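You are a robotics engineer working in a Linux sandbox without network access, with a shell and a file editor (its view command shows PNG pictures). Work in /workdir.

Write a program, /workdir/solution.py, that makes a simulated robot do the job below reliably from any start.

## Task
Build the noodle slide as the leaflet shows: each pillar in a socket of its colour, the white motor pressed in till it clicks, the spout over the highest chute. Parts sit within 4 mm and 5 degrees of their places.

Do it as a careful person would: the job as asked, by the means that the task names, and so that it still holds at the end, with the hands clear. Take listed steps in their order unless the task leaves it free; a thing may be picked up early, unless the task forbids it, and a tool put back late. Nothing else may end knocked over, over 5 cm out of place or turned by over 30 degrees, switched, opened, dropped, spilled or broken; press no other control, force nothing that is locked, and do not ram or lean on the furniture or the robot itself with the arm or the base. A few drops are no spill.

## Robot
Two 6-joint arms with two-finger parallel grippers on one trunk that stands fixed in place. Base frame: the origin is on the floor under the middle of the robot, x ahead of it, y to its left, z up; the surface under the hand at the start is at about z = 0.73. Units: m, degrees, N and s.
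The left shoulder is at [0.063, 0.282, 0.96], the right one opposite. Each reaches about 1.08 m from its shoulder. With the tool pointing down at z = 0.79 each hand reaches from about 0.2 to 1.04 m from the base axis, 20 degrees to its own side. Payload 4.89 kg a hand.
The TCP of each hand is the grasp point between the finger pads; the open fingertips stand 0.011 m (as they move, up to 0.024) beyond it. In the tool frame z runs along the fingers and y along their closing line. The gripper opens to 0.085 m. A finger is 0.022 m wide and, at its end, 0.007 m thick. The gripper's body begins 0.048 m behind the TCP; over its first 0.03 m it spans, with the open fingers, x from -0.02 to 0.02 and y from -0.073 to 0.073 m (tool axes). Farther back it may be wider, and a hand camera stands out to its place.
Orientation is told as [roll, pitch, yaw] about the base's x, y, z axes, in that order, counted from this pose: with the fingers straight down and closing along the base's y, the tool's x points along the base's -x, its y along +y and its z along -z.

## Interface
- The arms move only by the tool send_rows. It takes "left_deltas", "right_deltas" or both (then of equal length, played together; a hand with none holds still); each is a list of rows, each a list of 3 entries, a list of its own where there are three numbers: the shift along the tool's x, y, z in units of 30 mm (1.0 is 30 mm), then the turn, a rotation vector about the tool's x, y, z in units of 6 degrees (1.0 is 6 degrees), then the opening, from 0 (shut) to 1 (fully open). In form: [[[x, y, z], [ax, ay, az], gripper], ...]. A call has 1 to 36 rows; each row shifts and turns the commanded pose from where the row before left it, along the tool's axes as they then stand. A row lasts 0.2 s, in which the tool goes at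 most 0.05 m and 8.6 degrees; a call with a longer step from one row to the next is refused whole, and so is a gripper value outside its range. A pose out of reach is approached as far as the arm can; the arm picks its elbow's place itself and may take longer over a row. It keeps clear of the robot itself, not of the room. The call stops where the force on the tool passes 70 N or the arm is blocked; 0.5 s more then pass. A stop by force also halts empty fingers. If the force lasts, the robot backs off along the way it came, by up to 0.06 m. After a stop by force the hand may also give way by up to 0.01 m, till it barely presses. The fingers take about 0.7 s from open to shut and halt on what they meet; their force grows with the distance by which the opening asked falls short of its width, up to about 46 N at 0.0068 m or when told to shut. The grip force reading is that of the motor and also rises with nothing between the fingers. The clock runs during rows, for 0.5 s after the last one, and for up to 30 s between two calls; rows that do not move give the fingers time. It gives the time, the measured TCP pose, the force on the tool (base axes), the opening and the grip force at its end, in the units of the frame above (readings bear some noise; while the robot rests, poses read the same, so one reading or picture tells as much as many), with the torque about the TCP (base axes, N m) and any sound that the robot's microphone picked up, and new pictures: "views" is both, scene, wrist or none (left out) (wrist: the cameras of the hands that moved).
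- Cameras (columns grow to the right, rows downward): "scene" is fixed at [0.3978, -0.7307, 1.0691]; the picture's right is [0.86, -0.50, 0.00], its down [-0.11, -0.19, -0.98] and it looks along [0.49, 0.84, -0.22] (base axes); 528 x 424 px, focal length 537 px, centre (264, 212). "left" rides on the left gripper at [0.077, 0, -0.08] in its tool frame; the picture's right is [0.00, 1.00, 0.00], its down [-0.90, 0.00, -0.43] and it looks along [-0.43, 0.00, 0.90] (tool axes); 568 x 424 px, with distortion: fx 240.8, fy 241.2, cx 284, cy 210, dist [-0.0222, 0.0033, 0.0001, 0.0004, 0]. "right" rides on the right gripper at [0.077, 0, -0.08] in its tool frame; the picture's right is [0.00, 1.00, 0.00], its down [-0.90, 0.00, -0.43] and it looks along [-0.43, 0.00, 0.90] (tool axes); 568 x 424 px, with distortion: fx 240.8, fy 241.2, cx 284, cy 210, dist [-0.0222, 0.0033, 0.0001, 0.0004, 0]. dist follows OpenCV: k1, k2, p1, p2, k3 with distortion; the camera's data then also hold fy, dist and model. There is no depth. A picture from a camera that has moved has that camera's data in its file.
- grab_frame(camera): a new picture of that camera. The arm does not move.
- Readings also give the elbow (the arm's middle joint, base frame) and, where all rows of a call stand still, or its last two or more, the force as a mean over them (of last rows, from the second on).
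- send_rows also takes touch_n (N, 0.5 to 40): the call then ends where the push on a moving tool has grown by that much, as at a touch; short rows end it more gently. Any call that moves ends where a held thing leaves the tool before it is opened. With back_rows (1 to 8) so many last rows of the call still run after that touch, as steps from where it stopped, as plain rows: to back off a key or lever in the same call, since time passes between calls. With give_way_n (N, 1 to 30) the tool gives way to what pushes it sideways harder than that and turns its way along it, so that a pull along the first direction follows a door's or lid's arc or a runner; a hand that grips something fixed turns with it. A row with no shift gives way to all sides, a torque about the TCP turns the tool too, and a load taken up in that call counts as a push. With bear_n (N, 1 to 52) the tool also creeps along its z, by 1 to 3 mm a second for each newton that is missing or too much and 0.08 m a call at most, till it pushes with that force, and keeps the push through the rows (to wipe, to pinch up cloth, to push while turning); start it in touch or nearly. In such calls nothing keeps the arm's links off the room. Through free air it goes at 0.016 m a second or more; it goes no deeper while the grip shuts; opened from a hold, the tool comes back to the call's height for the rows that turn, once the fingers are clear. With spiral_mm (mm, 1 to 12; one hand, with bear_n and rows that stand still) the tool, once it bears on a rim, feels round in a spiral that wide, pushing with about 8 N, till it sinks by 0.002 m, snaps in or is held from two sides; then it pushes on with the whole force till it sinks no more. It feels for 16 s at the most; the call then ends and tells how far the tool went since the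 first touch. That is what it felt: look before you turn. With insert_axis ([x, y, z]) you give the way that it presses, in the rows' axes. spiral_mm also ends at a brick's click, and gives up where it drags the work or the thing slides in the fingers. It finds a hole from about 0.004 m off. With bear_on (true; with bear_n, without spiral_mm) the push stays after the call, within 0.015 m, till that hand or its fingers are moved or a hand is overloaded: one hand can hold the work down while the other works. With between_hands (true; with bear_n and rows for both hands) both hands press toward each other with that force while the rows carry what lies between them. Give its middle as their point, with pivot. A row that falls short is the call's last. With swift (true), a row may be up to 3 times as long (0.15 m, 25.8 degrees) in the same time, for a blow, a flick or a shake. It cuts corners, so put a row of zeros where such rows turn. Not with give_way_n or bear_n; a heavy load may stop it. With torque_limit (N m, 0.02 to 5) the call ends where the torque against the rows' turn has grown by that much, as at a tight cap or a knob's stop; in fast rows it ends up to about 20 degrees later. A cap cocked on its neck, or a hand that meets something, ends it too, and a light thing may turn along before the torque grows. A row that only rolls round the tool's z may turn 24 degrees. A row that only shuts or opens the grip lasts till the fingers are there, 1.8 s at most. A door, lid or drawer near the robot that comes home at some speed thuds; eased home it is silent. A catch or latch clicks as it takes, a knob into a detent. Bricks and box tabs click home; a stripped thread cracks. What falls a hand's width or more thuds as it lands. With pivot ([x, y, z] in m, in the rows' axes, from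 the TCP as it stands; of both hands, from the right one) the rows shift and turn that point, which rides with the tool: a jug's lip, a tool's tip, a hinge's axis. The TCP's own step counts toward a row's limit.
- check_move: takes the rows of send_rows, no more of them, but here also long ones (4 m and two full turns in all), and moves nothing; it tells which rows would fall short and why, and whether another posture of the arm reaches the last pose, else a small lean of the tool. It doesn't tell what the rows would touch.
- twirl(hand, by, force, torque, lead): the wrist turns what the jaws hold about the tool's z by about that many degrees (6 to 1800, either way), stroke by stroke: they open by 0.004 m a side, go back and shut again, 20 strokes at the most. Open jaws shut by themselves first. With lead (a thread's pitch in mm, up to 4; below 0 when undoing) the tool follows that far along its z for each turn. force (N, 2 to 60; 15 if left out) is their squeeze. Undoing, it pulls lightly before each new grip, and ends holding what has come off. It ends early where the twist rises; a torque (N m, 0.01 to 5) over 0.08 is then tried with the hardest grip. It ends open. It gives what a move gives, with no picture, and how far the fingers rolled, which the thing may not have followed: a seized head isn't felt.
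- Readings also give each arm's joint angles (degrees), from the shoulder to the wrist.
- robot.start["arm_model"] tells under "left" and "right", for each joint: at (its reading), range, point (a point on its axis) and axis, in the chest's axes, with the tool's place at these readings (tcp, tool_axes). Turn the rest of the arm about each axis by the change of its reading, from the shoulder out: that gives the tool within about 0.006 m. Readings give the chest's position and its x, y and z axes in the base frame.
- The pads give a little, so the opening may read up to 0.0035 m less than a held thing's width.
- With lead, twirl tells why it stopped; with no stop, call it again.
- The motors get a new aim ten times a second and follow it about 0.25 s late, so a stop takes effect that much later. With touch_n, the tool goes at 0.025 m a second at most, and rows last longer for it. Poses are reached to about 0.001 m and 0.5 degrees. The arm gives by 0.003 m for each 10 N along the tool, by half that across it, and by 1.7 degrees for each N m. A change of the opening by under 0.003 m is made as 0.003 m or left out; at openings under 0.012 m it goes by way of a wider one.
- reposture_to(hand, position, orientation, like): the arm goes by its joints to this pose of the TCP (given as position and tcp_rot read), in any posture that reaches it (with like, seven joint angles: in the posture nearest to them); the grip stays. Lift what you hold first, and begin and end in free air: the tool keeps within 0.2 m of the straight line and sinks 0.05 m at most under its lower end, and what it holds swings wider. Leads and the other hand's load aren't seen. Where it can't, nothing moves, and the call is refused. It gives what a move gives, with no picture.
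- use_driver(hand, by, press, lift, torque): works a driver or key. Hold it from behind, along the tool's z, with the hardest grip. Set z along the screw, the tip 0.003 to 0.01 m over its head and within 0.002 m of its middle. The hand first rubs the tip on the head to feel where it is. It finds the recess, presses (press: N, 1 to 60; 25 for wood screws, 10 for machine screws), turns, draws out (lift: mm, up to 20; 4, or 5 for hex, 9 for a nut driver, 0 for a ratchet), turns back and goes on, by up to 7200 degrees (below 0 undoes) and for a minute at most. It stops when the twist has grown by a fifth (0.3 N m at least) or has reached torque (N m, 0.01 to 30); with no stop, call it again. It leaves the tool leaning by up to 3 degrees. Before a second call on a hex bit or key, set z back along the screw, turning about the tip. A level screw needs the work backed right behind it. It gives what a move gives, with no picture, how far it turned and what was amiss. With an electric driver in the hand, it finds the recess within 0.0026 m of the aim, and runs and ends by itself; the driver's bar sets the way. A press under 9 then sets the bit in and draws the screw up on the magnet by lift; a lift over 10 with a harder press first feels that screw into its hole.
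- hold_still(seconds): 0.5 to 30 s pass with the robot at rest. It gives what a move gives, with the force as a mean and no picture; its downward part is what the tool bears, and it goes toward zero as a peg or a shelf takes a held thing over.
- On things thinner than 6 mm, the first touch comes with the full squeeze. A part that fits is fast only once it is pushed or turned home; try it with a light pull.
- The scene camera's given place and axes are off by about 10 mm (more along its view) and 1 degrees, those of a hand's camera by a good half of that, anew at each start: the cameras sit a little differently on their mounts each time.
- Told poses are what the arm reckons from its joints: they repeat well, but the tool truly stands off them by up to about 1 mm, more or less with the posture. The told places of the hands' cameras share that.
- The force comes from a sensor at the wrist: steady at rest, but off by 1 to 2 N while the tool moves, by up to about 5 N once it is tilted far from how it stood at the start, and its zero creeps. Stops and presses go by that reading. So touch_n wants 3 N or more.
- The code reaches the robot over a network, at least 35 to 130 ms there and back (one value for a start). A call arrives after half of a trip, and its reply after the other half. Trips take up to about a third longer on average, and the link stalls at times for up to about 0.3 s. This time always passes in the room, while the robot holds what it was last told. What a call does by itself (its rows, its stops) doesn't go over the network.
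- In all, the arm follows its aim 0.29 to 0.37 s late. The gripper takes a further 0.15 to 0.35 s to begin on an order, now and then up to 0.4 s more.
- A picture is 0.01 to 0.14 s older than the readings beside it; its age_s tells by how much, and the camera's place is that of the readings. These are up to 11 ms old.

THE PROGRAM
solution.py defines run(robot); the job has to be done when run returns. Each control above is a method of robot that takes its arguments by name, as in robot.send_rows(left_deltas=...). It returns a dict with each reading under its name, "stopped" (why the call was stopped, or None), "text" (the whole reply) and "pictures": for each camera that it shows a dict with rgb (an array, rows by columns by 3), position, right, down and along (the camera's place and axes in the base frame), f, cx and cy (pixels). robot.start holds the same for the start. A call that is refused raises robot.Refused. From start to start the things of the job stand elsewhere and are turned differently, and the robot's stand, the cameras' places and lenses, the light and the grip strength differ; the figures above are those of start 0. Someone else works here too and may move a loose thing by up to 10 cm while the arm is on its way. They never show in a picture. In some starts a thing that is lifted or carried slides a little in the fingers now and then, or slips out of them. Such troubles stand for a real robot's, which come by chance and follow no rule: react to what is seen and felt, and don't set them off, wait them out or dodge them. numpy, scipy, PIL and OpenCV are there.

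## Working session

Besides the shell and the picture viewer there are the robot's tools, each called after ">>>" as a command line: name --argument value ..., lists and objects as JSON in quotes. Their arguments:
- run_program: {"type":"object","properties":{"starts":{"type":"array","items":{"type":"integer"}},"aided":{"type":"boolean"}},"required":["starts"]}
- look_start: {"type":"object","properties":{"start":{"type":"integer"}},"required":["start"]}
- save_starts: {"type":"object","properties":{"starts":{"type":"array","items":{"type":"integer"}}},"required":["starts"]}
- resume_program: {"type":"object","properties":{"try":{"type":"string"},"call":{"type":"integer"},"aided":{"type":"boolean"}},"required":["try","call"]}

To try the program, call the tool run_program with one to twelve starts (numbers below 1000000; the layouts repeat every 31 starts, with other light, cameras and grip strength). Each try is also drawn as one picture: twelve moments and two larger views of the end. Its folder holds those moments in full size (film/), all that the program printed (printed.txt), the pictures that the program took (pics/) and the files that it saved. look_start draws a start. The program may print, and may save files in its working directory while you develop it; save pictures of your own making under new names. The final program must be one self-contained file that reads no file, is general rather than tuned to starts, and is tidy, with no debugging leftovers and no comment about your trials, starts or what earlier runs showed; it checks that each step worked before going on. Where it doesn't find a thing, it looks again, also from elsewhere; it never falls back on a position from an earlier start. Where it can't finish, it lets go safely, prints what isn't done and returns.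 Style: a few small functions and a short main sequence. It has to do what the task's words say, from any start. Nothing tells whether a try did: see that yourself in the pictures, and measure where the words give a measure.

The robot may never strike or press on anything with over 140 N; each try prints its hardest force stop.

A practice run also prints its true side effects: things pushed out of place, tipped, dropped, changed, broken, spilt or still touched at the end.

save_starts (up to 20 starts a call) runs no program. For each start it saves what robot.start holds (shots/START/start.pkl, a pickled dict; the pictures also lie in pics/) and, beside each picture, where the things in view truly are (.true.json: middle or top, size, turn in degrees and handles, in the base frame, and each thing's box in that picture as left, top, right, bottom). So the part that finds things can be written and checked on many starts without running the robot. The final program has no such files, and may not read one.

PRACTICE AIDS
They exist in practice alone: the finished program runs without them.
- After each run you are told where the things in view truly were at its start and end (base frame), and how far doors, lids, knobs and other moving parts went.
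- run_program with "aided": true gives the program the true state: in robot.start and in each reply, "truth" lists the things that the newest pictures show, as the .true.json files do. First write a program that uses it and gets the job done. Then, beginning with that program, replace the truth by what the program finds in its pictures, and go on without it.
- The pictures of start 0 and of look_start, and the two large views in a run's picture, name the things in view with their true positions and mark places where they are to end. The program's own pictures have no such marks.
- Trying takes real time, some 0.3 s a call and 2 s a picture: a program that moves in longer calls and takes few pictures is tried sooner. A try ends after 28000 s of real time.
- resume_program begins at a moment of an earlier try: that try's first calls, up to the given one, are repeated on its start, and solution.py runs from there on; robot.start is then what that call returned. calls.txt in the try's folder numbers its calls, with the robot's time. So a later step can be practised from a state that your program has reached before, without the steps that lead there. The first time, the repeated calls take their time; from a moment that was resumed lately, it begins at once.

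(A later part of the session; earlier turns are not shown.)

```bash
cd /workdir && wc -l src/*.py && cat src/a_geo.py src/b_arm.py src/c_kit.py
```

```text
  154 src/a_geo.py
   90 src/b_arm.py
  269 src/c_kit.py
  176 src/d_view.py
  178 src/e_find.py
  130 src/f_plan.py
  100 src/g_hand.py
  199 src/h_site.py
  149 src/i_work.py
  247 src/j_build.py
 1692 total
"""Builds the noodle slide of the leaflet, finding and checking every part with the hand cameras."""
import contextlib
import functools
import itertools
import re
from collections import namedtuple

import cv2
import numpy as np
from scipy.sparse.csgraph import dijkstra
from scipy.spatial.transform import Rotation

MM = 0.001
FAR = 9.0
TABLE_Z = 0.73
UP = np.array([0.0, 0.0, 1.0])


class Trouble(Exception):
    """A step did not work out."""


# ---------------------------------------------------------------- frames and solids

def frame(at=(0, 0, 0), turn=(0, 0, 0)):
    """Pose matrix from a place in mm and a rotation vector in degrees; both may be stacks."""
    at, turn = np.broadcast_arrays(np.asarray(at, float), np.asarray(turn, float))
    pose = np.zeros(at.shape[:-1] + (4, 4))
    pose[..., :3, :3] = Rotation.from_rotvec(np.radians(turn).reshape(-1, 3)).as_matrix().reshape(at.shape + (3,))
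    pose[..., :3, 3] = at * MM
    pose[..., 3, 3] = 1
    return pose


def spins(count):
    return frame(turn=np.outer(np.arange(count) * 360 / count, UP))


def carried(pose, points):
    return points @ np.swapaxes(pose[..., :3, :3], -1, -2) + pose[..., None, :3, 3]


def shifted(pose, by):
    pose = pose.copy()
    pose[..., :3, 3] += by
    return pose


def turn_between(a, b):
    """Rotation vector in degrees, in the axes of a, that turns a into b."""
    return np.degrees(Rotation.from_matrix(np.swapaxes(a[..., :3, :3], -1, -2) @ b[..., :3, :3]).as_rotvec())


def length(v):
    return np.linalg.norm(v, axis=-1)


def unit(v):
    return v / (length(v)[..., None] + 1e-12)


def angle(a, b):
    return np.degrees(np.arccos(np.clip((unit(a) * unit(b)).sum(-1), -1, 1)))


Solid = namedtuple("Solid", "pose low high radius bore colour role")  # a box cut by a tube about its z


def box(low, high, colour, pose=np.eye(4), role="body"):
    """Roles: a body takes up room and shows edges, a pipe shows none at its ends and filler none; paint only shows edges."""
    return Solid(pose, np.array(low) * MM, np.array(high) * MM, FAR, 0.0, colour, role)


def rod(radius, bottom, top, colour, pose=np.eye(4), role="body", bore=0):
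    solid = box((-radius, -radius, bottom), (radius, radius, top), colour, pose, role)
    return solid._replace(radius=radius * MM, bore=bore * MM)


def disc(radius, height, colour, pose=np.eye(4)):
    return rod(radius, height - 0.1, height + 0.1, colour, pose, "paint")


def posed(pose, solids):
    return [solid._replace(pose=pose @ solid.pose) for solid in solids]


def corners(solid):
    """Points whose hull is the solid."""
    if solid.radius < FAR:
        rim = np.clip(solid.radius * RING, solid.low, solid.high)[::2]
        points = [(x, y, z) for x, y, _ in rim for z in (solid.low[2], solid.high[2])]
    else:
        points = list(itertools.product(*zip(solid.low, solid.high)))
    return carried(solid.pose, np.array(points))


def distance(points, solids, up_to=0.12):
    """How far each point is from the nearest of the solids, as far as that is under the given length."""
    flat = points.reshape(-1, 3)
    nearest, low, high = np.full(len(flat), up_to ** 2), flat.min(0) - up_to, flat.max(0) + up_to
    order = np.argsort(flat[:, 2])
    x, y, z = flat[order].T.copy()
    for solid in solids:
        middle = solid.pose[:3] @ np.append((solid.low + solid.high) / 2, 1)
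        extent = abs(solid.pose[:3, :3]) @ (solid.high - solid.low) / 2
        if solid.role != "paint" and (middle - extent < high).all() and (middle + extent > low).all():
            count = np.searchsorted(z, middle[2] + extent[2] + up_to)
            near = np.flatnonzero((abs(x[:count] - middle[0]) < extent[0] + up_to) & (abs(y[:count] - middle[1]) < extent[1] + up_to))
            local = solid.pose[:3, :3].T @ (np.stack([x[near], y[near], z[near]]) - solid.pose[:3, 3:])
            out = np.maximum(np.maximum(solid.low[:, None] - local, local - solid.high[:, None]), 0) ** 2
            radial = np.sqrt(local[0] ** 2 + local[1] ** 2)
            beyond = (radial - np.clip(radial, solid.bore, solid.radius)) ** 2
            nearest[order[near]] = np.minimum(nearest[order[near]], np.maximum(out[0] + out[1], beyond) + out[2])
    return np.sqrt(nearest).reshape(points.shape[:-1])


def clearance(centres, radii, solids, up_to=0.04):
    """For each set of spheres, the least gap to the solids."""
    gaps = np.full(len(centres), up_to)
    for group in (radii < 0.011, radii >= 0.011):
        if group.any() and len(centres):
            apart = distance(centres[:, group], solids, up_to + radii[group].max())
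            gaps = np.minimum(gaps, (apart - radii[group]).min(1))
    return gaps


def cast(origin, rays, solids):
    """Range and index of the first solid that each ray meets (FAR where it meets none)."""
    poses, low, high, radius, bore = (np.array([solid[i] for solid in solids]) for i in range(5))
    toward = carried(poses, (low + high)[:, None] / 2)[:, 0] - origin
    grazing = np.sqrt(np.maximum(length(toward) ** 2 - length(high - low) ** 2 / 4, 0))
    which, ray = np.nonzero(toward @ rays.T >= np.where(grazing > 0, grazing, -FAR)[:, None])
    start = ((origin - poses[:, None, :3, 3]) @ poses[:, :3, :3])[which, 0]
    way = np.einsum("ni,nij->nj", rays[ray], poses[which, :3, :3]) + 1e-12
    a, b = (low[which] - start) / way, (high[which] - start) / way
    square = (way[:, :2] ** 2).sum(1)
    middle = -(way[:, :2] * start[:, :2]).sum(1) / square
    half, hollow = (np.sqrt(np.maximum(middle ** 2 - ((start[:, :2] ** 2).sum(1) - r[which] ** 2) / square, 0)) for r in (radius, bore))
    enter = np.maximum(np.minimum(a, b).max(1), middle - half)
    enter = np.where(abs(enter - middle) < hollow, middle + hollow, enter)
    leave = np.minimum(np.maximum(a, b).min(1), middle + half)
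    ranges = np.full((len(solids), len(rays)), FAR)
    ranges[which, ray] = np.where((enter < leave) & (enter > 0), enter, FAR)
    return ranges.min(0), ranges.argmin(0)


def beads(start, end, radius, spacing=None):
    """Spheres (x, y, z, radius) in a row."""
    start, end = np.array(start, float), np.array(end, float)
    count = int(np.ceil(length(end - start) / (spacing or 1.2 * radius))) + 1
    return np.c_[np.linspace(start, end, count), np.full(count, radius)]


RING = spins(32)[:, :3, 0]

# ---------------------------------------------------------------- the arm's geometry

UPPER_ARM, FOREARM, ELBOW_SIDE, WRIST_SIDE, WRIST_LINK, TOOL_LENGTH = 0.425, 0.392, 0.007, 0.134, 0.1, 0.242
JOINT_LOW = np.radians([-60, -40, 10, -115, 22, -170])
JOINT_HIGH = np.radians([75, 105, 150, 65, 158, 170])
FULL_OPENING = 0.085
CAMERA_MOUNT = frame((77, 0, -80), (0, -25.5, 0)) @ frame(turn=(0, 0, 90))
TOOL_DOWN = frame(turn=(0, 180, 0))


def fingertip(opening):
    """How far the fingertips stand beyond the TCP."""
    return np.sqrt(0.0575 ** 2 - (opening / 2 - 0.0057) ** 2) - 0.033


@functools.lru_cache
def hand_hull(opening):
    """Spheres that fill the gripper with its camera, in the tool frame."""
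    half, tip, share = opening / 2 / MM, fingertip(opening) / MM, opening / FULL_OPENING
    crank = (57 + 6 * share, -64 - 23 * share)
    rows = [beads((x, half + 4, tip - 3.5), (x, half + 4, tip - 35), 5, 8) for x in (-7.5, 0, 7.5)]
    rows.append(beads((0, half + 6, tip - 14), (0, half + 8, tip - 34), 7))
    for x in (-1, 1):
        rows += [beads((6 * x, half + 11, tip - 39), (7 * x, half + 25, tip - 51), 7.5),
                 beads((8 * x, half + 26, tip - 58), (8 * x, *crank), 7.5),
                 beads((13 * x, half + 7.5, tip - 45), (13 * x, 20, -70), 7.5), beads((10 * x, 5, -60), (10 * x, 16, -60), 10)]
    rows += [beads((0, 0, -82), (0, 40, -82), 20), beads((-22, 16, -103), (22, 16, -103), 16, 44)]
    finger = np.vstack(rows)
    body = [beads((0, 0, -125), (0, 0, -285), 44, 40), beads((-40, 0, -83), (-40, 0, -106), 21),
            beads((75, 0, -92), (75, 0, -92), 25), beads((48, 0, -104), (48, 0, -104), 12)]
    return np.vstack([finger, finger * (1, -1, 1, 1), *body]) * MM


class Arm:
    """Kinematics on the elbow-up branch. Joints: pan, shoulder, elbow, wrist pitch, wrist bend, roll."""

    def __init__(self, side, start):
        self.side = side
        self.base = np.add(start["chest position"], start["arm_model"][side]["point"][0])
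        self.mirror = np.array([1, -1 if side == "left" else 1, 1])

    @staticmethod
    def plane(pan):
        zero = np.zeros_like(pan)
        return np.stack([np.cos(pan), np.sin(pan), zero], -1), np.stack([-np.sin(pan), np.cos(pan), zero], -1)

    def joints(self, tool):
        """Joint angles for tool poses, with the elbow stretched where a pose is out of reach."""
        x_axis, z_axis = tool[..., :3, 0] * self.mirror, tool[..., :3, 2] * self.mirror
        wrist = (tool[..., :3, 3] - self.base) * self.mirror - TOOL_LENGTH * z_axis
        pan = np.arctan2(wrist[..., 1], wrist[..., 0]) - np.arcsin(np.minimum(WRIST_SIDE / length(wrist[..., :2]), 1))
        ahead, inward = self.plane(pan)
        link = unit(np.cross(z_axis, inward))
        wrist = wrist - WRIST_LINK * link
        out, up = (wrist * ahead).sum(-1), wrist[..., 2]
        elbow = np.arccos(np.clip((out ** 2 + up ** 2 - UPPER_ARM ** 2 - FOREARM ** 2) / (2 * UPPER_ARM * FOREARM), -1, 1))
        shoulder = np.arctan2(out, up) - np.arctan2(FOREARM * np.sin(elbow), UPPER_ARM + FOREARM * np.cos(elbow))
        pitch = np.arctan2(-link[..., 2], (link * ahead).sum(-1))
        bend = np.radians(angle(z_axis, inward))
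        roll = np.arctan2((x_axis * np.cross(link, z_axis)).sum(-1), -(x_axis * link).sum(-1))
        return np.stack([pan, shoulder, elbow, pitch, bend, roll], -1)

    @staticmethod
    def allowed(joints):
        return ((joints > JOINT_LOW) & (joints < JOINT_HIGH)).all(-1)

    def chain(self, joints):
        """Tool poses and the spheres that fill forearm and wrist."""
        pan, shoulder, elbow, pitch, bend, roll = (joints[..., i, None] for i in range(6))
        ahead, inward = self.plane(pan[..., 0])
        joint = ELBOW_SIDE * inward + UPPER_ARM * (np.sin(shoulder) * ahead + np.cos(shoulder) * UP)
        first = joint + FOREARM * (np.sin(shoulder + elbow) * ahead + np.cos(shoulder + elbow) * UP)
        second = first + (WRIST_SIDE - ELBOW_SIDE) * inward
        link = np.cos(pitch) * ahead - np.sin(pitch) * UP
        z_axis = np.cos(bend) * inward + np.sin(bend) * np.cross(inward, link)
        x_axis = np.sin(roll) * np.cross(link, z_axis) - np.cos(roll) * link
        tool = np.zeros(joints.shape[:-1] + (4, 4))
        tool[..., :3, 0], tool[..., :3, 2] = x_axis * self.mirror, z_axis * self.mirror
        tool[..., :3, 1] = np.cross(tool[..., :3, 2], tool[..., :3, 0])
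        tool[..., :3, 3] = (second + WRIST_LINK * link + TOOL_LENGTH * z_axis) * self.mirror + self.base
        tool[..., 3, 3] = 1
        links = ([joint + share * (first - joint) for share in np.linspace(0, 1, 9)]
                 + [first + step * inward for step in (-0.02, 0.045, 0.09)]
                 + [second + step * link for step in (-0.02, 0.02, 0.06)])
        return tool, np.stack(links, -2) * self.mirror + self.base


LINK_RADII = np.array([0.07, 0.06] + [0.048] * 7 + [0.05] * 6)



# ---------------------------------------------------------------- the kit (sizes in mm)

PILLAR_LENGTH = {"red": 50, "yellow": 97, "white": 144, "blue": 191, "black": 238}
SOCKETS = {"red": [(-55, -30), (-55, 40)], "yellow": [(-10, -85), (60, -85)], "white": [(115, -40), (115, 30)],
           "blue": [(70, 85), (0, 85)], "black": [(30, 0)]}
FLOW = {"red": 90, "yellow": 180, "white": -90, "blue": 0}
MOTOR_RING, BASKET_RING, TUB_FLOOR = (-118, 85), (-55, 93), 12
RACK_TOP, CHUTE_RACK_TOP = 29, 22
RACK_HOLES = ([(x, y, 12.2) for x in (0, -152) for y in (-90, -30, 30, 90)]
              + [(-76, 90, 12.2), (-76, 30, 6), (-76, -90, 6), (-228, -90, 6), (-228, 90, 6)])
CHUTE_ROWS = (-105, -35, 35, 105)
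CHUTE_HOLES = [(x, y, 6) for x in CHUTE_ROWS for y in (-35, 35)]
TILTS = (0, 7, 15, 22, 30, 38, 45, 60)
GRIP = np.dtype([("pose", float, (4, 4)), ("width", float), ("fee", float)])  # the tool on a part, and how poor that is
RESTING_DOUBT, LEVEL_DOUBT = (8, 8, 1, 0.5, 0.5, 6), (10, 10, 0, 0, 0, 3)  # mm along and degrees about x, y, z
TABLE = box((350, -1000, 0), (1600, 1000, TABLE_Z / MM), "board", role="filler")
TROUGH = frame((-17.5, 0, 34.4), (0, 95, 0))


class Thing:
    """A rigid thing made of solids. Its pose is None while it has not been found; it moves with its carrier.

    rests are the ways in which it may stand on the table or in a rack, falls those in which it may be tilted after a fall;
    leeway is how far from those it may be turned about the vertical, doubt how freely a fit may move it there."""

    def __init__(self, name, shape, rests=(np.eye(4),), falls=(), round_=False, leeway=180, doubt=RESTING_DOUBT):
        self.name, self.shape, self.round, self.doubt = name, shape, round_, doubt
        self.carrier = self.local = None
        self.merit = 0.0
        lines = [line for solid in shape if solid.role in ("body", "paint") for line in creases(solid)]
        self.points, self.tangents = (np.vstack(column) for column in zip(*lines))
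        self.middle = (self.points.min(0) + self.points.max(0)) / 2
        self.size = length(self.points - self.middle).max()
        self.swatches = swatches(shape, self.middle, self.size)
        self.rests, self.leeway = rests, leeway
        self.falls = [shifted(fall, -carried(fall, self.points)[:, 2].min() * UP) for fall in falls]

    @property
    def pose(self):
        if self.carrier is None:
            return self.local
        return None if self.carrier.pose is None else self.carrier.pose @ self.local

    @pose.setter
    def pose(self, pose):
        if pose is None:
            self.carrier = None
        self.local = pose if self.carrier is None else np.linalg.inv(self.carrier.pose) @ pose

    def moved(self, pose):
        self.pose = pose
        return self

    def ride(self, carrier):
        pose, self.carrier = self.pose, carrier
        self.pose = pose

    @property
    def centre(self):
        return carried(self.pose, self.middle)[0]

    @property
    def solids(self):
        return [] if self.pose is None else posed(self.pose, self.shape)

    def outline(self, eye):
        """Points and tangents of its creases and of the contours that its rods show to the eye."""
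        lines = [(self.points, self.tangents)]
        for solid in self.shape:
            local = (eye - solid.pose[:3, 3]) @ solid.pose[:3, :3]
            if solid.role in ("body", "pipe") and 1.2 * solid.radius < length(local[:2]):
                for bearing in np.arctan2(local[1], local[0]) + np.array([-1, 1]) * np.arccos(solid.radius / length(local[:2])):
                    x, y = solid.radius * np.cos(bearing), solid.radius * np.sin(bearing)
                    if x >= solid.low[0]:
                        lines.append(stroke(solid.pose, (x, y, solid.low[2]), (x, y, solid.high[2])))
        return (np.vstack(column) for column in zip(*lines))


class Part(Thing):
    """A thing to be built in: how deep it goes into its seat and how to grip it.

    foot is the radius of the hole that it fits, parks are the ways in which it may be set down on the table."""

    def __init__(self, name, shape, depth, grips, foot=None, parks=(np.eye(4),), **ways):
        super().__init__(name, shape, **ways)
        self.depth, self.foot, self.parks = depth * MM, foot, parks
        self.seat = None
        self.hull = np.vstack([skin(solid) for solid in shape if solid.role != "paint"])
        grips = np.array(grips, GRIP)
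        fitting = np.ones(len(grips), bool)
        for width, (slack, back) in itertools.product(set(grips["width"]), ((0.006, 0), (0.018, 0), (0.018, 0.015), (0.018, 0.03))):
            hull = hand_hull(width + slack) - (0, 0, back, 0)
            fitting &= (grips["width"] != width) | (clearance(carried(grips["pose"], hull[:, :3]), hull[:, 3], shape, 0.005) > 0.001)
        self.grips = grips[fitting]


def grips_about(anchor, width, tilts, insets, spins_=(0,), fee=0):
    """Grips whose fingers lean about the closing line and reach past the anchor (a pose) by the insets."""
    return [(anchor @ frame(turn=(0, 0, spin)) @ frame(turn=(0, side * tilt, 0)) @ TOOL_DOWN @ frame((0, 0, inset - fingertip(width * MM) / MM)),
             width * MM, fee + (tilt / 35) ** 2 + (side * tilt >= 45) + (max(insets) - inset) / 5)
            for spin in spins_ for tilt in tilts for side in ((-1, 1) if tilt else (1,)) for inset in insets]


def grips_on_rod(top, width):
    """Grips on the upper end of a rod, the deeper the safer, and across it for when it lies."""
    ends = [grips_about(frame((0, 0, top - depth)), width, TILTS, insets, fee=fee)
            for depth, insets, fee in ((29, [16], 0), (20, [16], 1), (11, (4, 9, 13, 16), 2.5))]
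    across = [grips_about(frame((0, 0, height)), width, [tilt], [inset], fee=1)
              for height in np.linspace(15, top - 20, top // 35 + 1) for tilt, inset in ((65, 5), (90, 8), (115, 5))]
    return sum(ends + across, [])


def skin(solid):
    """Small spheres all over a rod."""
    ring = np.clip(solid.radius * RING[::4], solid.low, solid.high) * (1, 1, 0)
    heights = np.linspace(solid.low[2], solid.high[2], int(np.ceil((solid.high[2] - solid.low[2]) / 0.025)) + 1)
    points = carried(solid.pose, np.vstack([ring + z * UP for z in heights]))
    return np.c_[points, np.full(len(points), MM)]


def stroke(pose, start, end):
    start, end = carried(pose, np.array([start, end]))
    count = int(np.clip(length(end - start) / 0.005, 1, 16))
    return start + np.outer((np.arange(count) + 0.5) / count, end - start), np.tile(unit(end - start), (count, 1))


def creases(solid):
    spans = [(low, high) if high - low > 0.0005 else (high,) for low, high in zip(solid.low, solid.high)]
    if solid.radius < FAR:
        ring = RING[::1 if solid.radius > 0.015 else 2]
        ring = ring[ring[:, 0] * solid.radius >= solid.low[0] - 1e-6]
        circles = [(solid.radius, z) for z in spans[2]] + [(solid.bore, solid.high[2])] * (solid.bore > 0)
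        return [(carried(solid.pose, ring * radius + z * UP), np.cross(UP, ring) @ solid.pose[:3, :3].T) for radius, z in circles]
    pairs = itertools.combinations(itertools.product(*spans), 2)
    return [stroke(solid.pose, a, b) for a, b in pairs if np.count_nonzero(np.subtract(a, b)) == 1]


def swatches(shape, middle, size):
    """Points spread over the surface of a shape: for each colour, the points and the ways from which they show."""
    dice = np.random.default_rng(0)
    hulls = [corners(solid) for solid in shape]
    aims = np.vstack([dice.dirichlet(np.full(len(hull), 0.1), 12) @ hull for hull in hulls])
    found = {}
    for way in unit(dice.normal(size=(40, 3))):
        eye = middle + (0.3 + size) * way
        rays = unit(aims + dice.normal(0, 0.001, aims.shape) - eye)
        for ray, reach, index in zip(rays, *cast(eye, rays, shape)):
            if reach < FAR and shape[index].colour not in ("any", "board"):
                found.setdefault(shape[index].colour, []).append((eye + reach * ray, way))
    return {colour: dice.permutation(np.array(rows))[:240] for colour, rows in found.items()}


def lying(height, tilt=90, spin=0):
    return frame((0, 0, height), (0, tilt, 0)) @ frame(turn=(0, 0, spin))


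def tumbles(tilts, spins_=(0,), first=np.eye(4)):
    return [lying(0, tilt, spin) @ first for tilt in tilts for spin in spins_]


def make_tub():
    shape = [box((-150, -130, 0), (150, 130, TUB_FLOOR), "board", role="filler")]
    for side in (-1, 1):
        shape += [box((-4, -138, 0), (4, 138, 36), "any", frame((154 * side, 0, 0))),
                  box((-158, -4, 0), (158, 4, 36), "any", frame((0, 134 * side, 0)))]
    rings = [(place, 17.2, 12.3, 32, colour) for colour, places in SOCKETS.items() for place in places]
    for place, outer, inner, top, colour in rings + [(MOTOR_RING, 27, 23.3, 18.5, "any"), (BASKET_RING, 30.5, 25.7, 14, "any")]:
        shape.append(rod(outer, TUB_FLOOR, top, colour, frame((*place, 0)), bore=inner))
    return Thing("tub", shape, doubt=LEVEL_DOUBT)


def make_leaflet():
    lean = frame(turn=(0, 29.5, 0))
    shape = [box((0, -212, 0), (0.2, 212, 304), "any", lean), box((2, -200, 0), (60, 200, 290), "any", lean, "filler"),
             box((-0.1, -212, 0), (0, 212, 100), "paper", lean, "filler"), box((-25, -237, -1), (15, 237, 0), "wood", role="filler"),
             box((20, -216, 0), (200, 216, 1), "any", role="filler")]
    return Thing("leaflet", shape, leeway=45)


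def make_rack(name, low, high, holes, bare_to):
    """A board with holes (x, y, radius); up to x = bare_to they are small enough to lay things across."""
    rack = Thing(name, [box(low, high, "board")] + [disc(radius, high[2], "any", frame((x, y, 0))) for x, y, radius in holes],
                 doubt=LEVEL_DOUBT)
    rack.holes = [((x, y, high[2]), radius) for x, y, radius in holes]
    rack.bare = box(low, (bare_to, *high[1:]), "board")
    return rack


def make_pillar(colour):
    top = PILLAR_LENGTH[colour]
    shape = [rod(11.8, 0, top, "green"), rod(12, top - 18, top - 4, colour),
             rod(11.7, top - 1, top + 0.05, "cream", role="filler"), disc(6.1, top - 0.6, "any")]
    shape += [rod(12, node - 1.7, node + 2.4, "any", role="paint") for node in range(50, top - 25, 55)]
    return Part(colour + " pillar", shape, 20, grips_on_rod(top, 24), foot=12.2, parks=[np.eye(4), lying(12)],
                rests=[frame((0, 0, 2.5))], falls=tumbles([0, *range(30, 151, 10), 180]), round_=True)


def make_riser():
    shape = [rod(14, 0, 100, "white"), rod(5.8, -22, 0, "white"), rod(13.9, 99, 100.05, "any", role="filler"), disc(6.1, 99.4, "any")]
    return Part("riser", shape, 22, grips_on_rod(100, 28), foot=6, parks=[lying(14)], rests=[frame((0, 0, RACK_TOP))],
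                falls=tumbles([0, *range(30, 151, 10), 180]), round_=True)


def make_motor():
    shape = [rod(23, 0, 47.2, "white"), rod(19.9, 47.2, 49.9, "white", role="filler"), disc(20, 50, "any"), disc(6.3, 49.3, "any"),
             rod(23, 9.8, 19.2, "any", role="paint"), rod(23, 13.8, 15.2, "any", role="paint")]
    grips = grips_about(frame((0, 0, 31)), 46, TILTS, (4, 10, 16)) + grips_about(frame((0, 0, 22)), 46, (90, 120, 140), [10])
    return Part("motor", shape, 8, grips, parks=[np.eye(4), lying(23)], falls=tumbles(range(0, 181, 18)), round_=True)


def make_basket():
    shape = [disc(25, 0.5, "any"), rod(24.9, 0, 20, "brown", role="filler"), rod(26.8, 20, 39.8, "brown", role="filler"),
             rod(29, 39.8, 40, "rim", bore=25.7)]
    grips = grips_about(frame((0, 0, 37)), 58, TILTS, (9, 16, 23)) + grips_about(frame((0, 0, 33)), 57, (90, 120, 140), [6])
    return Part("basket", shape, 4, grips, parks=[np.eye(4), lying(25, 84)], falls=tumbles(range(0, 181, 12)), round_=True)


def trough(radius, start, end, colour, role, bore=0):
    """The lower half of a rod along a chute."""
    return rod(radius, start, end, colour, TROUGH, role, bore)._replace(low=np.array([0, -radius, start]) * MM)


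def make_chute():
    shape = [trough(21, -95, 95, "cream", "body", 17.4), trough(21.1, -94.9, 94.9, "green", "filler", 21),
             trough(17.4, -94, -89.6, "cream", "filler")]
    for low, high in (((-21, -95), (-17.4, 95)), ((17.4, -95), (21, 95)), ((-17.4, -94), (17.4, -89.6))):
        shape += [box((-6.3, *low), (-6.1, *high), "rim", TROUGH, "paint"), box((-6.1, *low), (0, *high), "any", TROUGH, "filler")]
    for side in (-1, 1):
        shape += [rod(9, 0, 13 - 3 * side, "green", frame((35 * side, 0, 0))), rod(5.8, -15, 0, "any", frame((35 * side, 0, 0)))]
    grips = [grip for along in (-45, 0, 45) for roll in range(-30, 31, 10) for grip in
             grips_about(frame((along - 14, 0, 34.1 - 0.087 * along), (roll, 0, 0)), 42, (0, 15, 30, 45), (9, 17, 25), (0, 180),
                         abs(along) / 25 + abs(roll) / 7)]
    grips += grips_about(TROUGH @ frame((-6.2, 0, -91.8), (0, -90, 0)), 4.4, (0, 15, 30, 37), [12], (90, 270), 10)
    return Part("chute", shape, 15, grips, parks=[frame((0, 0, 15))], rests=[frame((0, 0, CHUTE_RACK_TOP))],
                falls=tumbles(range(60, 121, 10), range(0, 360, 24), frame(turn=(0, 90, 0))))


def make_spout():
    shape = [rod(14, 0, 36, "white"), rod(6, -21, 0, "white"), rod(4.5, 14, 55, "white", frame((0, 0, 25), (0, 90, 0)), "pipe"),
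             rod(4.5, -2.4, 2.4, "white", frame((59.9, 0, 22.9), (0, 135, 0)), "pipe"),
             rod(4.5, 10, 18, "white", frame((62, 0, 0)), "pipe"), disc(4.5, 10, "any", frame((62, 0, 0)))]
    grips = grips_about(frame((0, 0, 22)), 28, (0, 15, 30, 45), (10, 16), (0, 180))
    grips += grips_about(frame((0, 0, 22)), 28, (0, 15, 30, 45), (10, 16), (-155, -25, 25, 155), 1.2)
    for tilt, height, inset in ((40, -3, -3.5), (50, 1.5, 0), (60, 4.2, 1.5), (75, 6.3, 6), (90, 7, 9), (90, 7, 4), (110, 6, 6), (130, 6, 5)):
        grips += grips_about(frame((0, 0, height)), 28, [tilt], [inset], (-98, -82, 82, 98))
        grips += grips_about(frame((0, 0, height)), 28, [tilt], [inset], (-112, -68, 68, 112), 2)
    for side in (-1, 1):
        grips += grips_about(frame((2, 0, 7), (90 * side, 0, 0)), 58, (0, 15, 30), [7], (0, 180), 8)
    sides = [lying(14, 90, 82), lying(14, 90, -82)]
    return Part("spout", shape, 22, grips, foot=6, parks=sides, rests=[frame((0, 0, RACK_TOP))] + sides,
                falls=tumbles(range(30, 151, 20), range(0, 360, 30)))


def make_dish():
    shape = [rod(27.8, 5.5, 21.7, "red"), rod(19.8, 0.1, 5.5, "red", role="filler"), disc(19.9, 0, "any"), rod(5.5, -15, 0, "any"),
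             disc(25.3, 21.7, "green")]
    rests = [lying(15, 41), frame((0, 0, 15)), frame((0, 0, RACK_TOP))]
    grips = grips_about(frame((0, 0, 14)), 56, TILTS, (6, 12, 18))
    return Part("dish", shape, 15, grips, foot=6, parks=rests[:1], rests=rests, falls=tumbles(range(0, 181, 20)), round_=True)


def make_kit():
    """The things by kind, in the order in which they are easiest to tell apart."""
    pillars = {colour: [make_pillar(colour) for _ in SOCKETS[colour]] for colour in ("black", "blue", "white", "yellow")}
    return {"tub": [make_tub()], "leaflet": [make_leaflet()], **pillars, "dish": [make_dish()],
            "red": [make_pillar("red"), make_pillar("red")], "chute": [make_chute() for _ in FLOW],
            "riser": [make_riser(), make_riser()], "motor": [make_motor()], "basket": [make_basket()], "spout": [make_spout()]}
```

```bash
cd /workdir && cat src/f_plan.py src/g_hand.py src/h_site.py
```

```text
# ---------------------------------------------------------------- planning

HOVER, LIFT = 0.06, 0.026
SLACKS = (0.018, 0.008)  # by how much the open fingers are wider than the part: as a rule, and in tight places


def backed(tools, by):
    return shifted(tools, -by * tools[..., :3, 2])


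def room(arm, joints, hull, solids, up_to=0.04):
    """The least gap between the solids and the hand or arm, for each set of joint angles."""
    tools, links = arm.chain(joints)
    centres = np.concatenate([carried(tools, hull[:, :3]), links], 1)
    return clearance(centres, np.append(hull[:, 3], LINK_RADII + 0.01), solids, up_to)


def guarded_hull(opening):
    """The hand's hull, wider by a margin that grows from the fingertips back."""
    hull = hand_hull(opening).copy()
    hull[:, 3] += np.clip((-0.008 - hull[:, 2]) * 0.08, 0, 0.007)
    return hull


def tool_costs(arm, tools, width, slack, rise, solids):
    """The cost of taking a part or leaving it at each pose of the tool; inf where that can't be."""
    costs, hull = np.full(len(tools), np.inf), guarded_hull(width)
    index = np.flatnonzero((tools[:, 2, :3] @ hull[:, :3].T + tools[:, 2, 3:] - hull[:, 3]).min(1) > TABLE_Z)
    tools = tools[index]
    stages = [(tools, width + slack), (tools, width), (shifted(tools, rise * UP), width),
              (backed(tools, HOVER), width + slack), (backed(tools, HOVER / 2), width + slack)]
    joints = arm.joints(np.array([tools_ for tools_, _ in stages]))
    alive = np.flatnonzero(arm.allowed(joints).all(0) & (np.ptp(joints, axis=0).max(1) < 0.8))
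    gaps = np.full(len(tools), 0.012)
    for (_, opening), stage in zip(stages, joints):
        gaps[alive] = np.minimum(gaps[alive], room(arm, stage[alive], guarded_hull(opening), solids, 0.012))
        alive = alive[gaps[alive] > 0.0005]
    elbow, bend, roll = joints[..., 2].min(0), joints[0, :, 4], joints[0, :, 5]
    strain = 3 * np.maximum(1 - elbow / 0.6, 0) + 0.5 * np.cos(bend) ** 2 + 0.15 * roll ** 2 + 2 * (1 + tools[:, 2, 2])
    costs[index[alive]] = (strain + 3 * (1 - gaps / 0.012) ** 2)[alive]
    return costs


def grip_costs(arm, part, poses, grips, slack, solids):
    """The cost of each grip for each pose of the part."""
    costs = np.empty((len(poses), len(grips)))
    for width in set(grips["width"]):
        tools = (poses[:, None] @ grips["pose"][grips["width"] == width]).reshape(-1, 4, 4)
        costs[:, grips["width"] == width] = tool_costs(arm, tools, width, slack, part.depth + LIFT, solids).reshape(len(poses), -1)
    return costs


def leg(arm, start, end):
    """Joint angles from start to end, in steps of a third of what the tool may do in a row."""
    tools = arm.chain(np.linspace(start, end, 9))[0]
    steps = max(length(np.diff(tools[:, :3, 3], axis=0)).max() / 0.015, length(turn_between(tools[:-1], tools[1:])).max() / 2.6)
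    return np.linspace(start, end, int(8 * steps) + 2)


def stepping_stones(arm, ends, dice):
    """Joint angles of the two ends of a way, of poses above them and of others high over the table."""
    tools = [shifted(tool, rise * UP + pull * unit((arm.base - tool[:3, 3]) * (1, 1, 0)))
             for tool in ends for rise in (0.04, 0.09, 0.15, 0.22, 0.3) for pull in (0, 0.25 * rise, 0.7 * rise)]
    tools += [backed(tool, by) for tool in ends for by in (0.05, 0.12)]
    for _ in range(16):
        tool = ends[dice.integers(2)] @ frame(turn=dice.normal(0, 15, 3))
        tool[:3, 3] = dice.uniform((0.45, -0.4, 0.95), (0.85, 0.5, 1.3))
        tools.append(tool)
    joints = arm.joints(np.array(tools))
    return np.vstack([arm.joints(np.array(ends)), joints[arm.allowed(joints)]])


def route(arm, start, goal, hull, solids, dice):
    """Tool poses, one for each row, along a short way with room to spare."""
    nodes = stepping_stones(arm, [start, goal], dice)
    gaps = room(arm, nodes, hull, solids)
    least = min(0.002, gaps[:2].min() - 0.001)
    nodes = nodes[gaps > least]
    costs = 0.15 + length((nodes[:, None] - nodes) * (1, 1, 0.6, 0.4, 0.4, 0.2))
    legs = {}
    while True:
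        spent, before = dijkstra(costs, indices=1, return_predecessors=True)
        if np.isinf(spent[0]):
            raise Trouble("no free way for the arm")
        path = [0]
        while path[-1] != 1:
            path.append(before[path[-1]])
        pairs = list(zip(path, path[1:]))
        fresh = [pair for pair in pairs if pair not in legs]
        if not fresh:
            break
        for a, b in fresh:
            joints = leg(arm, nodes[a], nodes[b])
            gaps = room(arm, joints, hull, solids)
            costs[a, b] = costs[b, a] = costs[a, b] + 0.12 * ((1 - gaps / 0.04) ** 2).sum() if gaps.min() > least else np.inf
            legs[a, b], legs[b, a] = (joints, gaps), (joints[::-1], gaps[::-1])
    poses = []
    for joints, gaps in (legs[pair] for pair in pairs):
        index = 0
        while index < len(joints) - 1:
            index = min(index + int(np.clip(gaps[index:index + 5].min() / 0.009, 1, 3)), len(joints) - 1)
            poses.append(arm.chain(joints[index])[0])
        poses += poses[-1:] * (1 if gaps[-1] > 0.03 else 2)
    return poses


def viewpoints(point, away):
    """Camera poses from which a point shows above the fingers."""
    leans = [np.eye(4)] + [spin @ frame(turn=(0, lean, 0)) for lean in (18, 36, 54) for spin in spins(10)]
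    aimed = np.array([lean @ TOOL_DOWN @ frame((0, 0, -share * away / MM)) for share in (1, 1.3, 1.7, 2.3) for lean in leans])
    return shifted(aimed[:, None] @ spins(12) @ frame(turn=(-12, 0, 0)), point)


def view_costs(hand, cameras, points, blinds, earlier):
    """How poor each camera pose is for seeing the points anew. Also gives the joint angles."""
    point, eyes = points.mean(0), cameras[:, 0, :3, 3]
    hidden = [np.mean(cast(eye, unit(points - eye), blinds)[0] < length(points - eye) - 0.003) for eye in eyes]
    away = length(eyes - point)
    costs = (6 * np.array(hidden) + 3 * np.log(away / away.min()) + (angle(eyes - point, UP) / 50) ** 2)[:, None]
    tools = cameras @ np.linalg.inv(hand.mount)
    for view in earlier:
        if view.sample(view.open, view.project(point)[0]):
            same_side = np.exp(-(angle(eyes - point, view.camera[:3, 3] - point) / 25) ** 2)
            same_turn = np.exp(-(angle(tools[..., :3, 1], view.tool[:3, 1]) / 55) ** 2) * (view.hand is hand)
            costs = costs + 2 * (same_side[:, None] + same_turn) * min(1, 1.3 * away.min() / length(view.camera[:3, 3] - point)) ** 2
    joints = hand.arm.joints(tools)
    costs = costs + length((joints - hand.arm.joints(hand.pose)) * (1, 1, 0.6, 0.6, 0.6, 0.3)) + 2 * (1 + tools[..., 2, 2])
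    return np.where(hand.arm.allowed(joints) & (joints[..., 2] > 0.3), costs, np.inf).ravel(), joints.reshape(-1, 6)


# ---------------------------------------------------------------- moving a hand

class Hand:
    """An arm with its gripper and camera. Its pose is that of the tool."""

    def __init__(self, robot, side):
        self.robot, self.side, self.arm = robot, side, Arm(side, robot.start)
        self.home = frame((450, 600 if side == "left" else -600, 1150)) @ TOOL_DOWN
        self.mount, self.tuned, self.tints = CAMERA_MOUNT, False, []
        self.opening, self.clicked = FULL_OPENING, False
        self.held = self.span = self.slack = None
        self.read(robot.start)

    def read(self, reply):
        self.pose = np.eye(4)
        self.pose[:3, :3] = Rotation.from_euler("xyz", reply[self.side + "_tcp_rot"], degrees=True).as_matrix() @ TOOL_DOWN[:3, :3]
        self.pose[:3, 3] = reply[self.side + "_position"]
        self.width, self.force = reply[self.side + "_width"], np.array(reply[self.side + "_contact_force"])
        self.clicked |= bool(re.search("heard.*(snap|click)", reply["text"]))

    def picture(self):
        return View(self.robot.grab_frame(camera=self.side)["pictures"][self.side], self)

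    def send(self, poses, **options):
        """Leads the tool through the poses, one in each row. Returns why it was stopped, or None."""
        poses = np.array([self.pose, *poses])
        shifts = np.einsum("ni,nij->nj", np.diff(poses[:, :3, 3], axis=0), poses[:-1, :3, :3]) / 0.03
        turns = turn_between(poses[:-1], poses[1:]) / 6
        rows = [[shift, turn, self.opening / FULL_OPENING] for shift, turn in zip(shifts.round(5).tolist(), turns.round(5).tolist())]
        for first in range(0, len(rows), 36):
            try:
                reply = self.robot.send_rows(**{self.side + "_deltas": rows[first:first + 36]}, **options)
            except self.robot.Refused as refusal:
                raise Trouble(f"a move was refused: {refusal}") from refusal
            self.read(reply)
            if reply["stopped"]:
                return reply["stopped"]
        return None

    def follow(self, poses):
        stopped = self.send(poses)
        if stopped or length(self.pose[:3, 3] - poses[-1][:3, 3]) > 0.008:
            raise Trouble(f"the {self.side} hand did not arrive: {stopped or 'out of reach'}")

    def line(self, goal, step):
        """Poses along the straight way to the goal, and two more to come to rest."""
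        shift, turn = goal[:3, 3] - self.pose[:3, 3], turn_between(self.pose, goal)
        count = int(max(length(shift) / step, length(turn) / 4)) + 1
        shares = np.minimum(np.arange(1, count + 3) / count, 1)[:, None]
        return list(shifted(self.pose @ frame(turn=shares * turn), shares * shift))

    def move(self, goal, step=0.015):
        self.follow(self.line(goal, step))

    def adjust(self, goal):
        """Moves to a goal nearby, unless the tool is as good as there."""
        for _ in range(2):
            if length(goal[:3, 3] - self.pose[:3, 3]) > 0.0006 or length(turn_between(self.pose, goal)) > 0.3:
                self.move(goal, 0.005)

    def feel(self, goal, force, step):
        """Goes straight toward the goal till it pushes with the force. Returns how far short it ended."""
        self.send(self.line(goal, step), touch_n=force)
        return length(goal[:3, 3] - self.pose[:3, 3])

    def above(self, goal):
        return self.pose[2, 3] - goal[2, 3]

    def bear_down(self, force, rows, **options):
        self.send([self.pose] * rows, bear_n=force, insert_axis=(-self.pose[2, :3]).tolist(), **options)

    def ease(self, unloaded):
        """Gives way till the force is as it was in free air."""
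        for _ in range(4):
            if length(self.force - unloaded) > 4:
                self.send([shifted(self.pose, 0.0002 * (self.force - unloaded))] * 2)

    def set_fingers(self, opening):
        self.opening = opening
        if abs(opening - self.width) > 0.002:
            self.send([self.pose] * 5)

    def hull(self):
        """Spheres that fill the hand and what it holds, in the tool's frame."""
        hull = guarded_hull(self.width)
        if self.held:
            hull = np.vstack([hull, np.c_[carried(self.held.local, self.held.hull[:, :3]), self.held.hull[:, 3]]])
        return hull

    def withdraw(self, opening):
        """Opens the fingers and draws them back."""
        self.set_fingers(opening)
        self.move(backed(self.pose, HOVER), 0.01)

    def let_go(self):
        part, self.held = self.held, None
        part.ride(None)
        self.withdraw(self.span + self.slack)


# ---------------------------------------------------------------- the table and what is known of it

SURE = 0.3


class Site:
    """The hands and the things, and ways to get about and look at them."""

    def __init__(self, robot):
        self.hands = [Hand(robot, side) for side in ("right", "left")]
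        self.kit, self.dice = make_kit(), np.random.default_rng(0)
        self.tub = self.kit["tub"][0]
        self.racks = [make_rack("pillar rack", (-254, -115, 0), (26, 115, RACK_TOP), RACK_HOLES, -164),
                      make_rack("chute rack", (-130, -75, 0), (130, 75, CHUTE_RACK_TOP), CHUTE_HOLES, 130)]
        self.things = [thing for group in self.kit.values() for thing in group] + self.racks
        self.area, self.ghosts, self.lost, self.unsure = None, {}, [], []

    def solids(self, *but):
        return [TABLE] + solids_of(self.things, *but)

    def loose(self):
        return [thing for thing in self.things if isinstance(thing, Part) and thing.pose is not None and thing.carrier is None]

    def obstacles(self, hand, *but):
        other = self.hands[hand is self.hands[0]]
        ghosts = [solid for thing, pose in self.ghosts.items() if thing.pose is None and pose[2, 3] > TABLE_Z for solid in posed(pose, thing.shape)]
        return self.solids(hand.held, *but) + ghosts + [rod(130, -30, 500, "any", shifted(np.eye(4), other.home[:3, 3]))]

    def clicked(self):
        return any(hand.clicked for hand in self.hands)

    def headroom(self):
        """A block that stands for everything whose place is not known."""
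        tops = [carried(rest, thing.points)[:, 2].max() for thing in self.things if thing.pose is None or thing in self.unsure
                for rest in ([thing.local] if thing.carrier is self.tub else thing.rests)]
        return TABLE._replace(high=TABLE.high + max(tops + [0.055]) * UP)

    def free_spots(self, part, rest):
        """Points of the table and of the racks where the part has room when resting in this way."""
        footprint = length(((part.points - part.middle) @ rest[:3, :3].T)[:, :2]).max()
        found = []
        for rack in [None] + [rack for rack in self.racks if rack.pose is not None]:
            board, = posed(rack.pose, [rack.bare]) if rack else [self.area]
            low, high = board.low + 0.8 * footprint, board.high - 0.8 * footprint
            if (low < high)[:2].all():
                grid = carried(board.pose, np.mgrid[low[0]:high[0]:0.01, low[1]:high[1]:0.01, :1].reshape(3, -1).T + board.high[2] * UP)
                found += zip(grid, distance(grid + 0.01 * UP, solids_of(self.things, part, rack), 0.2) - footprint)
        spots = []
        for spot, gap in sorted(found, key=lambda pair: length(pair[0][:2] - (0.6, 0)) - 8 * min(pair[1], 0.07)):
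            if gap > 0.025 and len(spots) < 10 and all(length(spot - other) > 0.09 for other in spots):
                spots.append(spot)
        return spots

    def travel(self, hand, goal, opening=None):
        """Takes the hand to the goal, with the other hand out of the way."""
        other = self.hands[hand is self.hands[0]]
        if goal is not hand.home and length(other.pose[:3, 3] - other.home[:3, 3]) > 0.02:
            self.travel(other, other.home)
        solids, block, hull = self.obstacles(hand), self.headroom(), hand.hull()
        if opening is not None and opening < hand.width:
            hand.set_fingers(opening)
            hull = hand.hull()
        if room(hand.arm, hand.arm.joints(np.array([hand.pose, goal])), hull, [block]).min() > 0:
            solids.append(block)
        hand.follow(route(hand.arm, hand.pose, goal, hull, solids, self.dice))
        if opening is not None:
            hand.set_fingers(opening)

    def look(self, hands, points, away, earlier, but=(), ceiling=None):
        """A new picture of the points, from a side that the earlier ones lack; by the first hand that can take it."""
        cameras = viewpoints(points.mean(0), away)
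        for hand in hands:
            costs, joints = view_costs(hand, cameras, points, self.solids(hand.held, *but), earlier)
            hull = hand.hull() if hand.held else np.vstack([hand.hull(), guarded_hull(FULL_OPENING)])
            solids = self.obstacles(hand) + [ceiling or self.headroom()]
            order = np.argsort(costs)[:np.isfinite(costs).sum()]
            for batch in np.split(order, range(60, len(order), 60)):
                roomy = batch[room(hand.arm, joints[batch], hull, solids) > 0.015]
                if len(roomy):
                    self.travel(hand, hand.arm.chain(joints[roomy[0]])[0], None if hand.held else FULL_OPENING)
                    return hand.picture()
        raise Trouble("no place to look from")

    def look_at(self, hands, thing, away, earlier):
        low = TABLE._replace(high=TABLE.high + 0.06 * UP)
        points = carried(thing.pose, thing.points[thing.points @ thing.pose[2, :3] >= thing.middle @ thing.pose[2, :3]][::3])
        return self.look(hands, points, away, earlier, [thing], low)

    def look_round(self, hands, place, away, views, count=1):
        """Adds pictures of a place and its surroundings to the views, as far as they can be had."""
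        for _ in range(count):
            with contextlib.suppress(Trouble):
                views.append(self.look(hands, place + 0.09 * RING[::4], away, views))

    def nearest_hands(self, place):
        return sorted(self.hands, key=lambda hand: hand.held is not None or length(hand.pose[:3, 3] - place) / FAR)

    def sweep(self, hand, places, away, views):
        for x, y in places:
            if (y > 0.08) == (hand.side == "left"):
                self.look_round([hand], (x, y, TABLE_Z + 0.03), away, views)

    def calibrate(self, hand, views):
        """Finds how the hand's camera really sits, from its pictures of the tub."""
        own = [view for view in views if view.hand is hand]
        return fit(self.tub, own, self.solids(self.tub), LEVEL_DOUBT, (16, 10, 6, 4, 3, 2, 2), hand=hand) > 0.5

    def get_acquainted(self, start):
        """Finds the tub from high up, tunes both cameras on it and then finds everything else."""
        views = [View(start["pictures"][hand.side], hand) for hand in self.hands]
        for hand in self.hands:
            hand.move(shifted(hand.pose, max(1.07 - hand.pose[2, 3], 0) * UP), 0.03)
        for hand in self.hands * 3:
            self.sweep(hand, [(0.75, 0.4), (0.8, 0.12), (0.75, -0.3), (0.8, 0.0)], 0.36, views)
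            if self.tub.pose is None:
                search([self.tub], views, [], least=0.1)
            if self.tub.pose is not None:
                self.look_round([hand], self.tub.pose[:3, 3] + 0.04 * UP, 0.3, views, 3)
                hand.tuned = self.calibrate(hand, views)
                if not hand.tuned:
                    hand.mount, self.tub.pose = CAMERA_MOUNT, None
            if self.tub.pose is not None and all(hand.tuned for hand in self.hands):
                break
        else:
            raise Trouble("the tub was not found")
        self.take_stock(views, ("leaflet", "black", "blue", "white"))
        views = self.survey(views)
        for hand in self.hands:
            self.calibrate(hand, views)
        self.mark_area()

    def mark_area(self):
        """Notes the part of the table that is known to be there, as things stand on it."""
        points = np.vstack([thing.centre if isinstance(thing, Part) else carried(thing.pose, thing.points)
                            for thing in self.things if thing.pose is not None]) / MM
        self.area = box((*points.min(0)[:2], 0), (*points.max(0)[:2], TABLE_Z / MM), "board")

    def confirm(self, things, views):
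        """Fits the things that stand free to the pictures, and forgets those that are not where they were."""
        for thing in things:
            if thing.pose is not None and thing.carrier is None:
                others = self.solids(thing)
                thing.merit = settle(thing, facing(views, thing, others), others, thing.doubt)
                if thing.merit < SURE:
                    thing.pose = None

    def take_stock(self, views, kinds, fallen=False):
        """Searches the pictures for all things of these kinds whose places they do not bear out."""
        self.confirm([thing for kind in kinds for thing in self.kit[kind]] + self.racks, views)
        for kind in kinds:
            search([thing for thing in self.kit[kind] if thing.local is None], views, self.solids(), fallen)

    def survey(self, views=(), fallen=False):
        """Looks the whole table over, from new sides each time, until nothing is missing."""
        views = list(views)
        places = [(x, y) for x, ys in ((0.62, (-0.05, -0.38, 0.2, 0.5)), (0.97, (-0.4, -0.08, 0.5, 0.2))) for y in ys]
        for attempt in range(3):
            for hand in sorted(self.hands, key=lambda hand: -length(hand.pose[:3, 3] - hand.home[:3, 3])):
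                self.sweep(hand, places, 0.27, views)
            self.take_stock(views, self.kit, fallen or attempt > 0)
            self.unsure = []
            doubtful = [part for part in self.loose() if part.merit < SURE]
            for part in doubtful:
                self.look_round(self.nearest_hands(part.centre), part.centre, 0.17, views, 3)
            if doubtful:
                self.take_stock(views, self.kit, fallen or attempt > 0)
            if all(thing.pose is not None for thing in self.things if thing not in self.racks):
                break
        self.find_racks(views)
        return views

    def lose(self, thing):
        """Gives up the thing's pose. Where it stood, the arms go on keeping clear of it till it is found."""
        self.ghosts[thing] = thing.pose
        self.lost.append(thing)
        if thing.carrier in self.hands:
            self.ghosts[thing] = shifted(thing.pose, (TABLE_Z - 0.001 - thing.pose[2, 3]) * UP)
            thing.carrier.held = None
        thing.pose = None

    def find(self, thing):
        """Looks for a lost thing, first round where it was last and then all over, as others may have moved too."""
        views, self.unsure = [], self.loose()
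        if thing in self.ghosts:
            place = carried(self.ghosts[thing], thing.middle)[0]
            self.look_round(self.nearest_hands(place), place, 0.22, views, 4)
            turned = self.ghosts[thing] @ spins(1 if thing.round or not views else 72)
            thing.pose = max(turned, key=lambda pose: merit(thing.moved(pose), views, self.solids(thing)))
        self.survey(views, fallen=True)
        self.lost = []

    def find_racks(self, views):
        for rack, kinds, feet in zip(self.racks, (("riser", *SOCKETS), ("chute",)), ([0], [-0.035, 0.035])):
            if rack.pose is None:
                standing = [thing for kind in kinds for thing in self.kit[kind] if thing.pose is not None and thing.carrier is None]
                feet = [carried(thing.pose, np.array([x, 0, 0]))[0] for thing in standing for x in feet]
                find_rack(rack, np.array(feet), views, self.solids())
```

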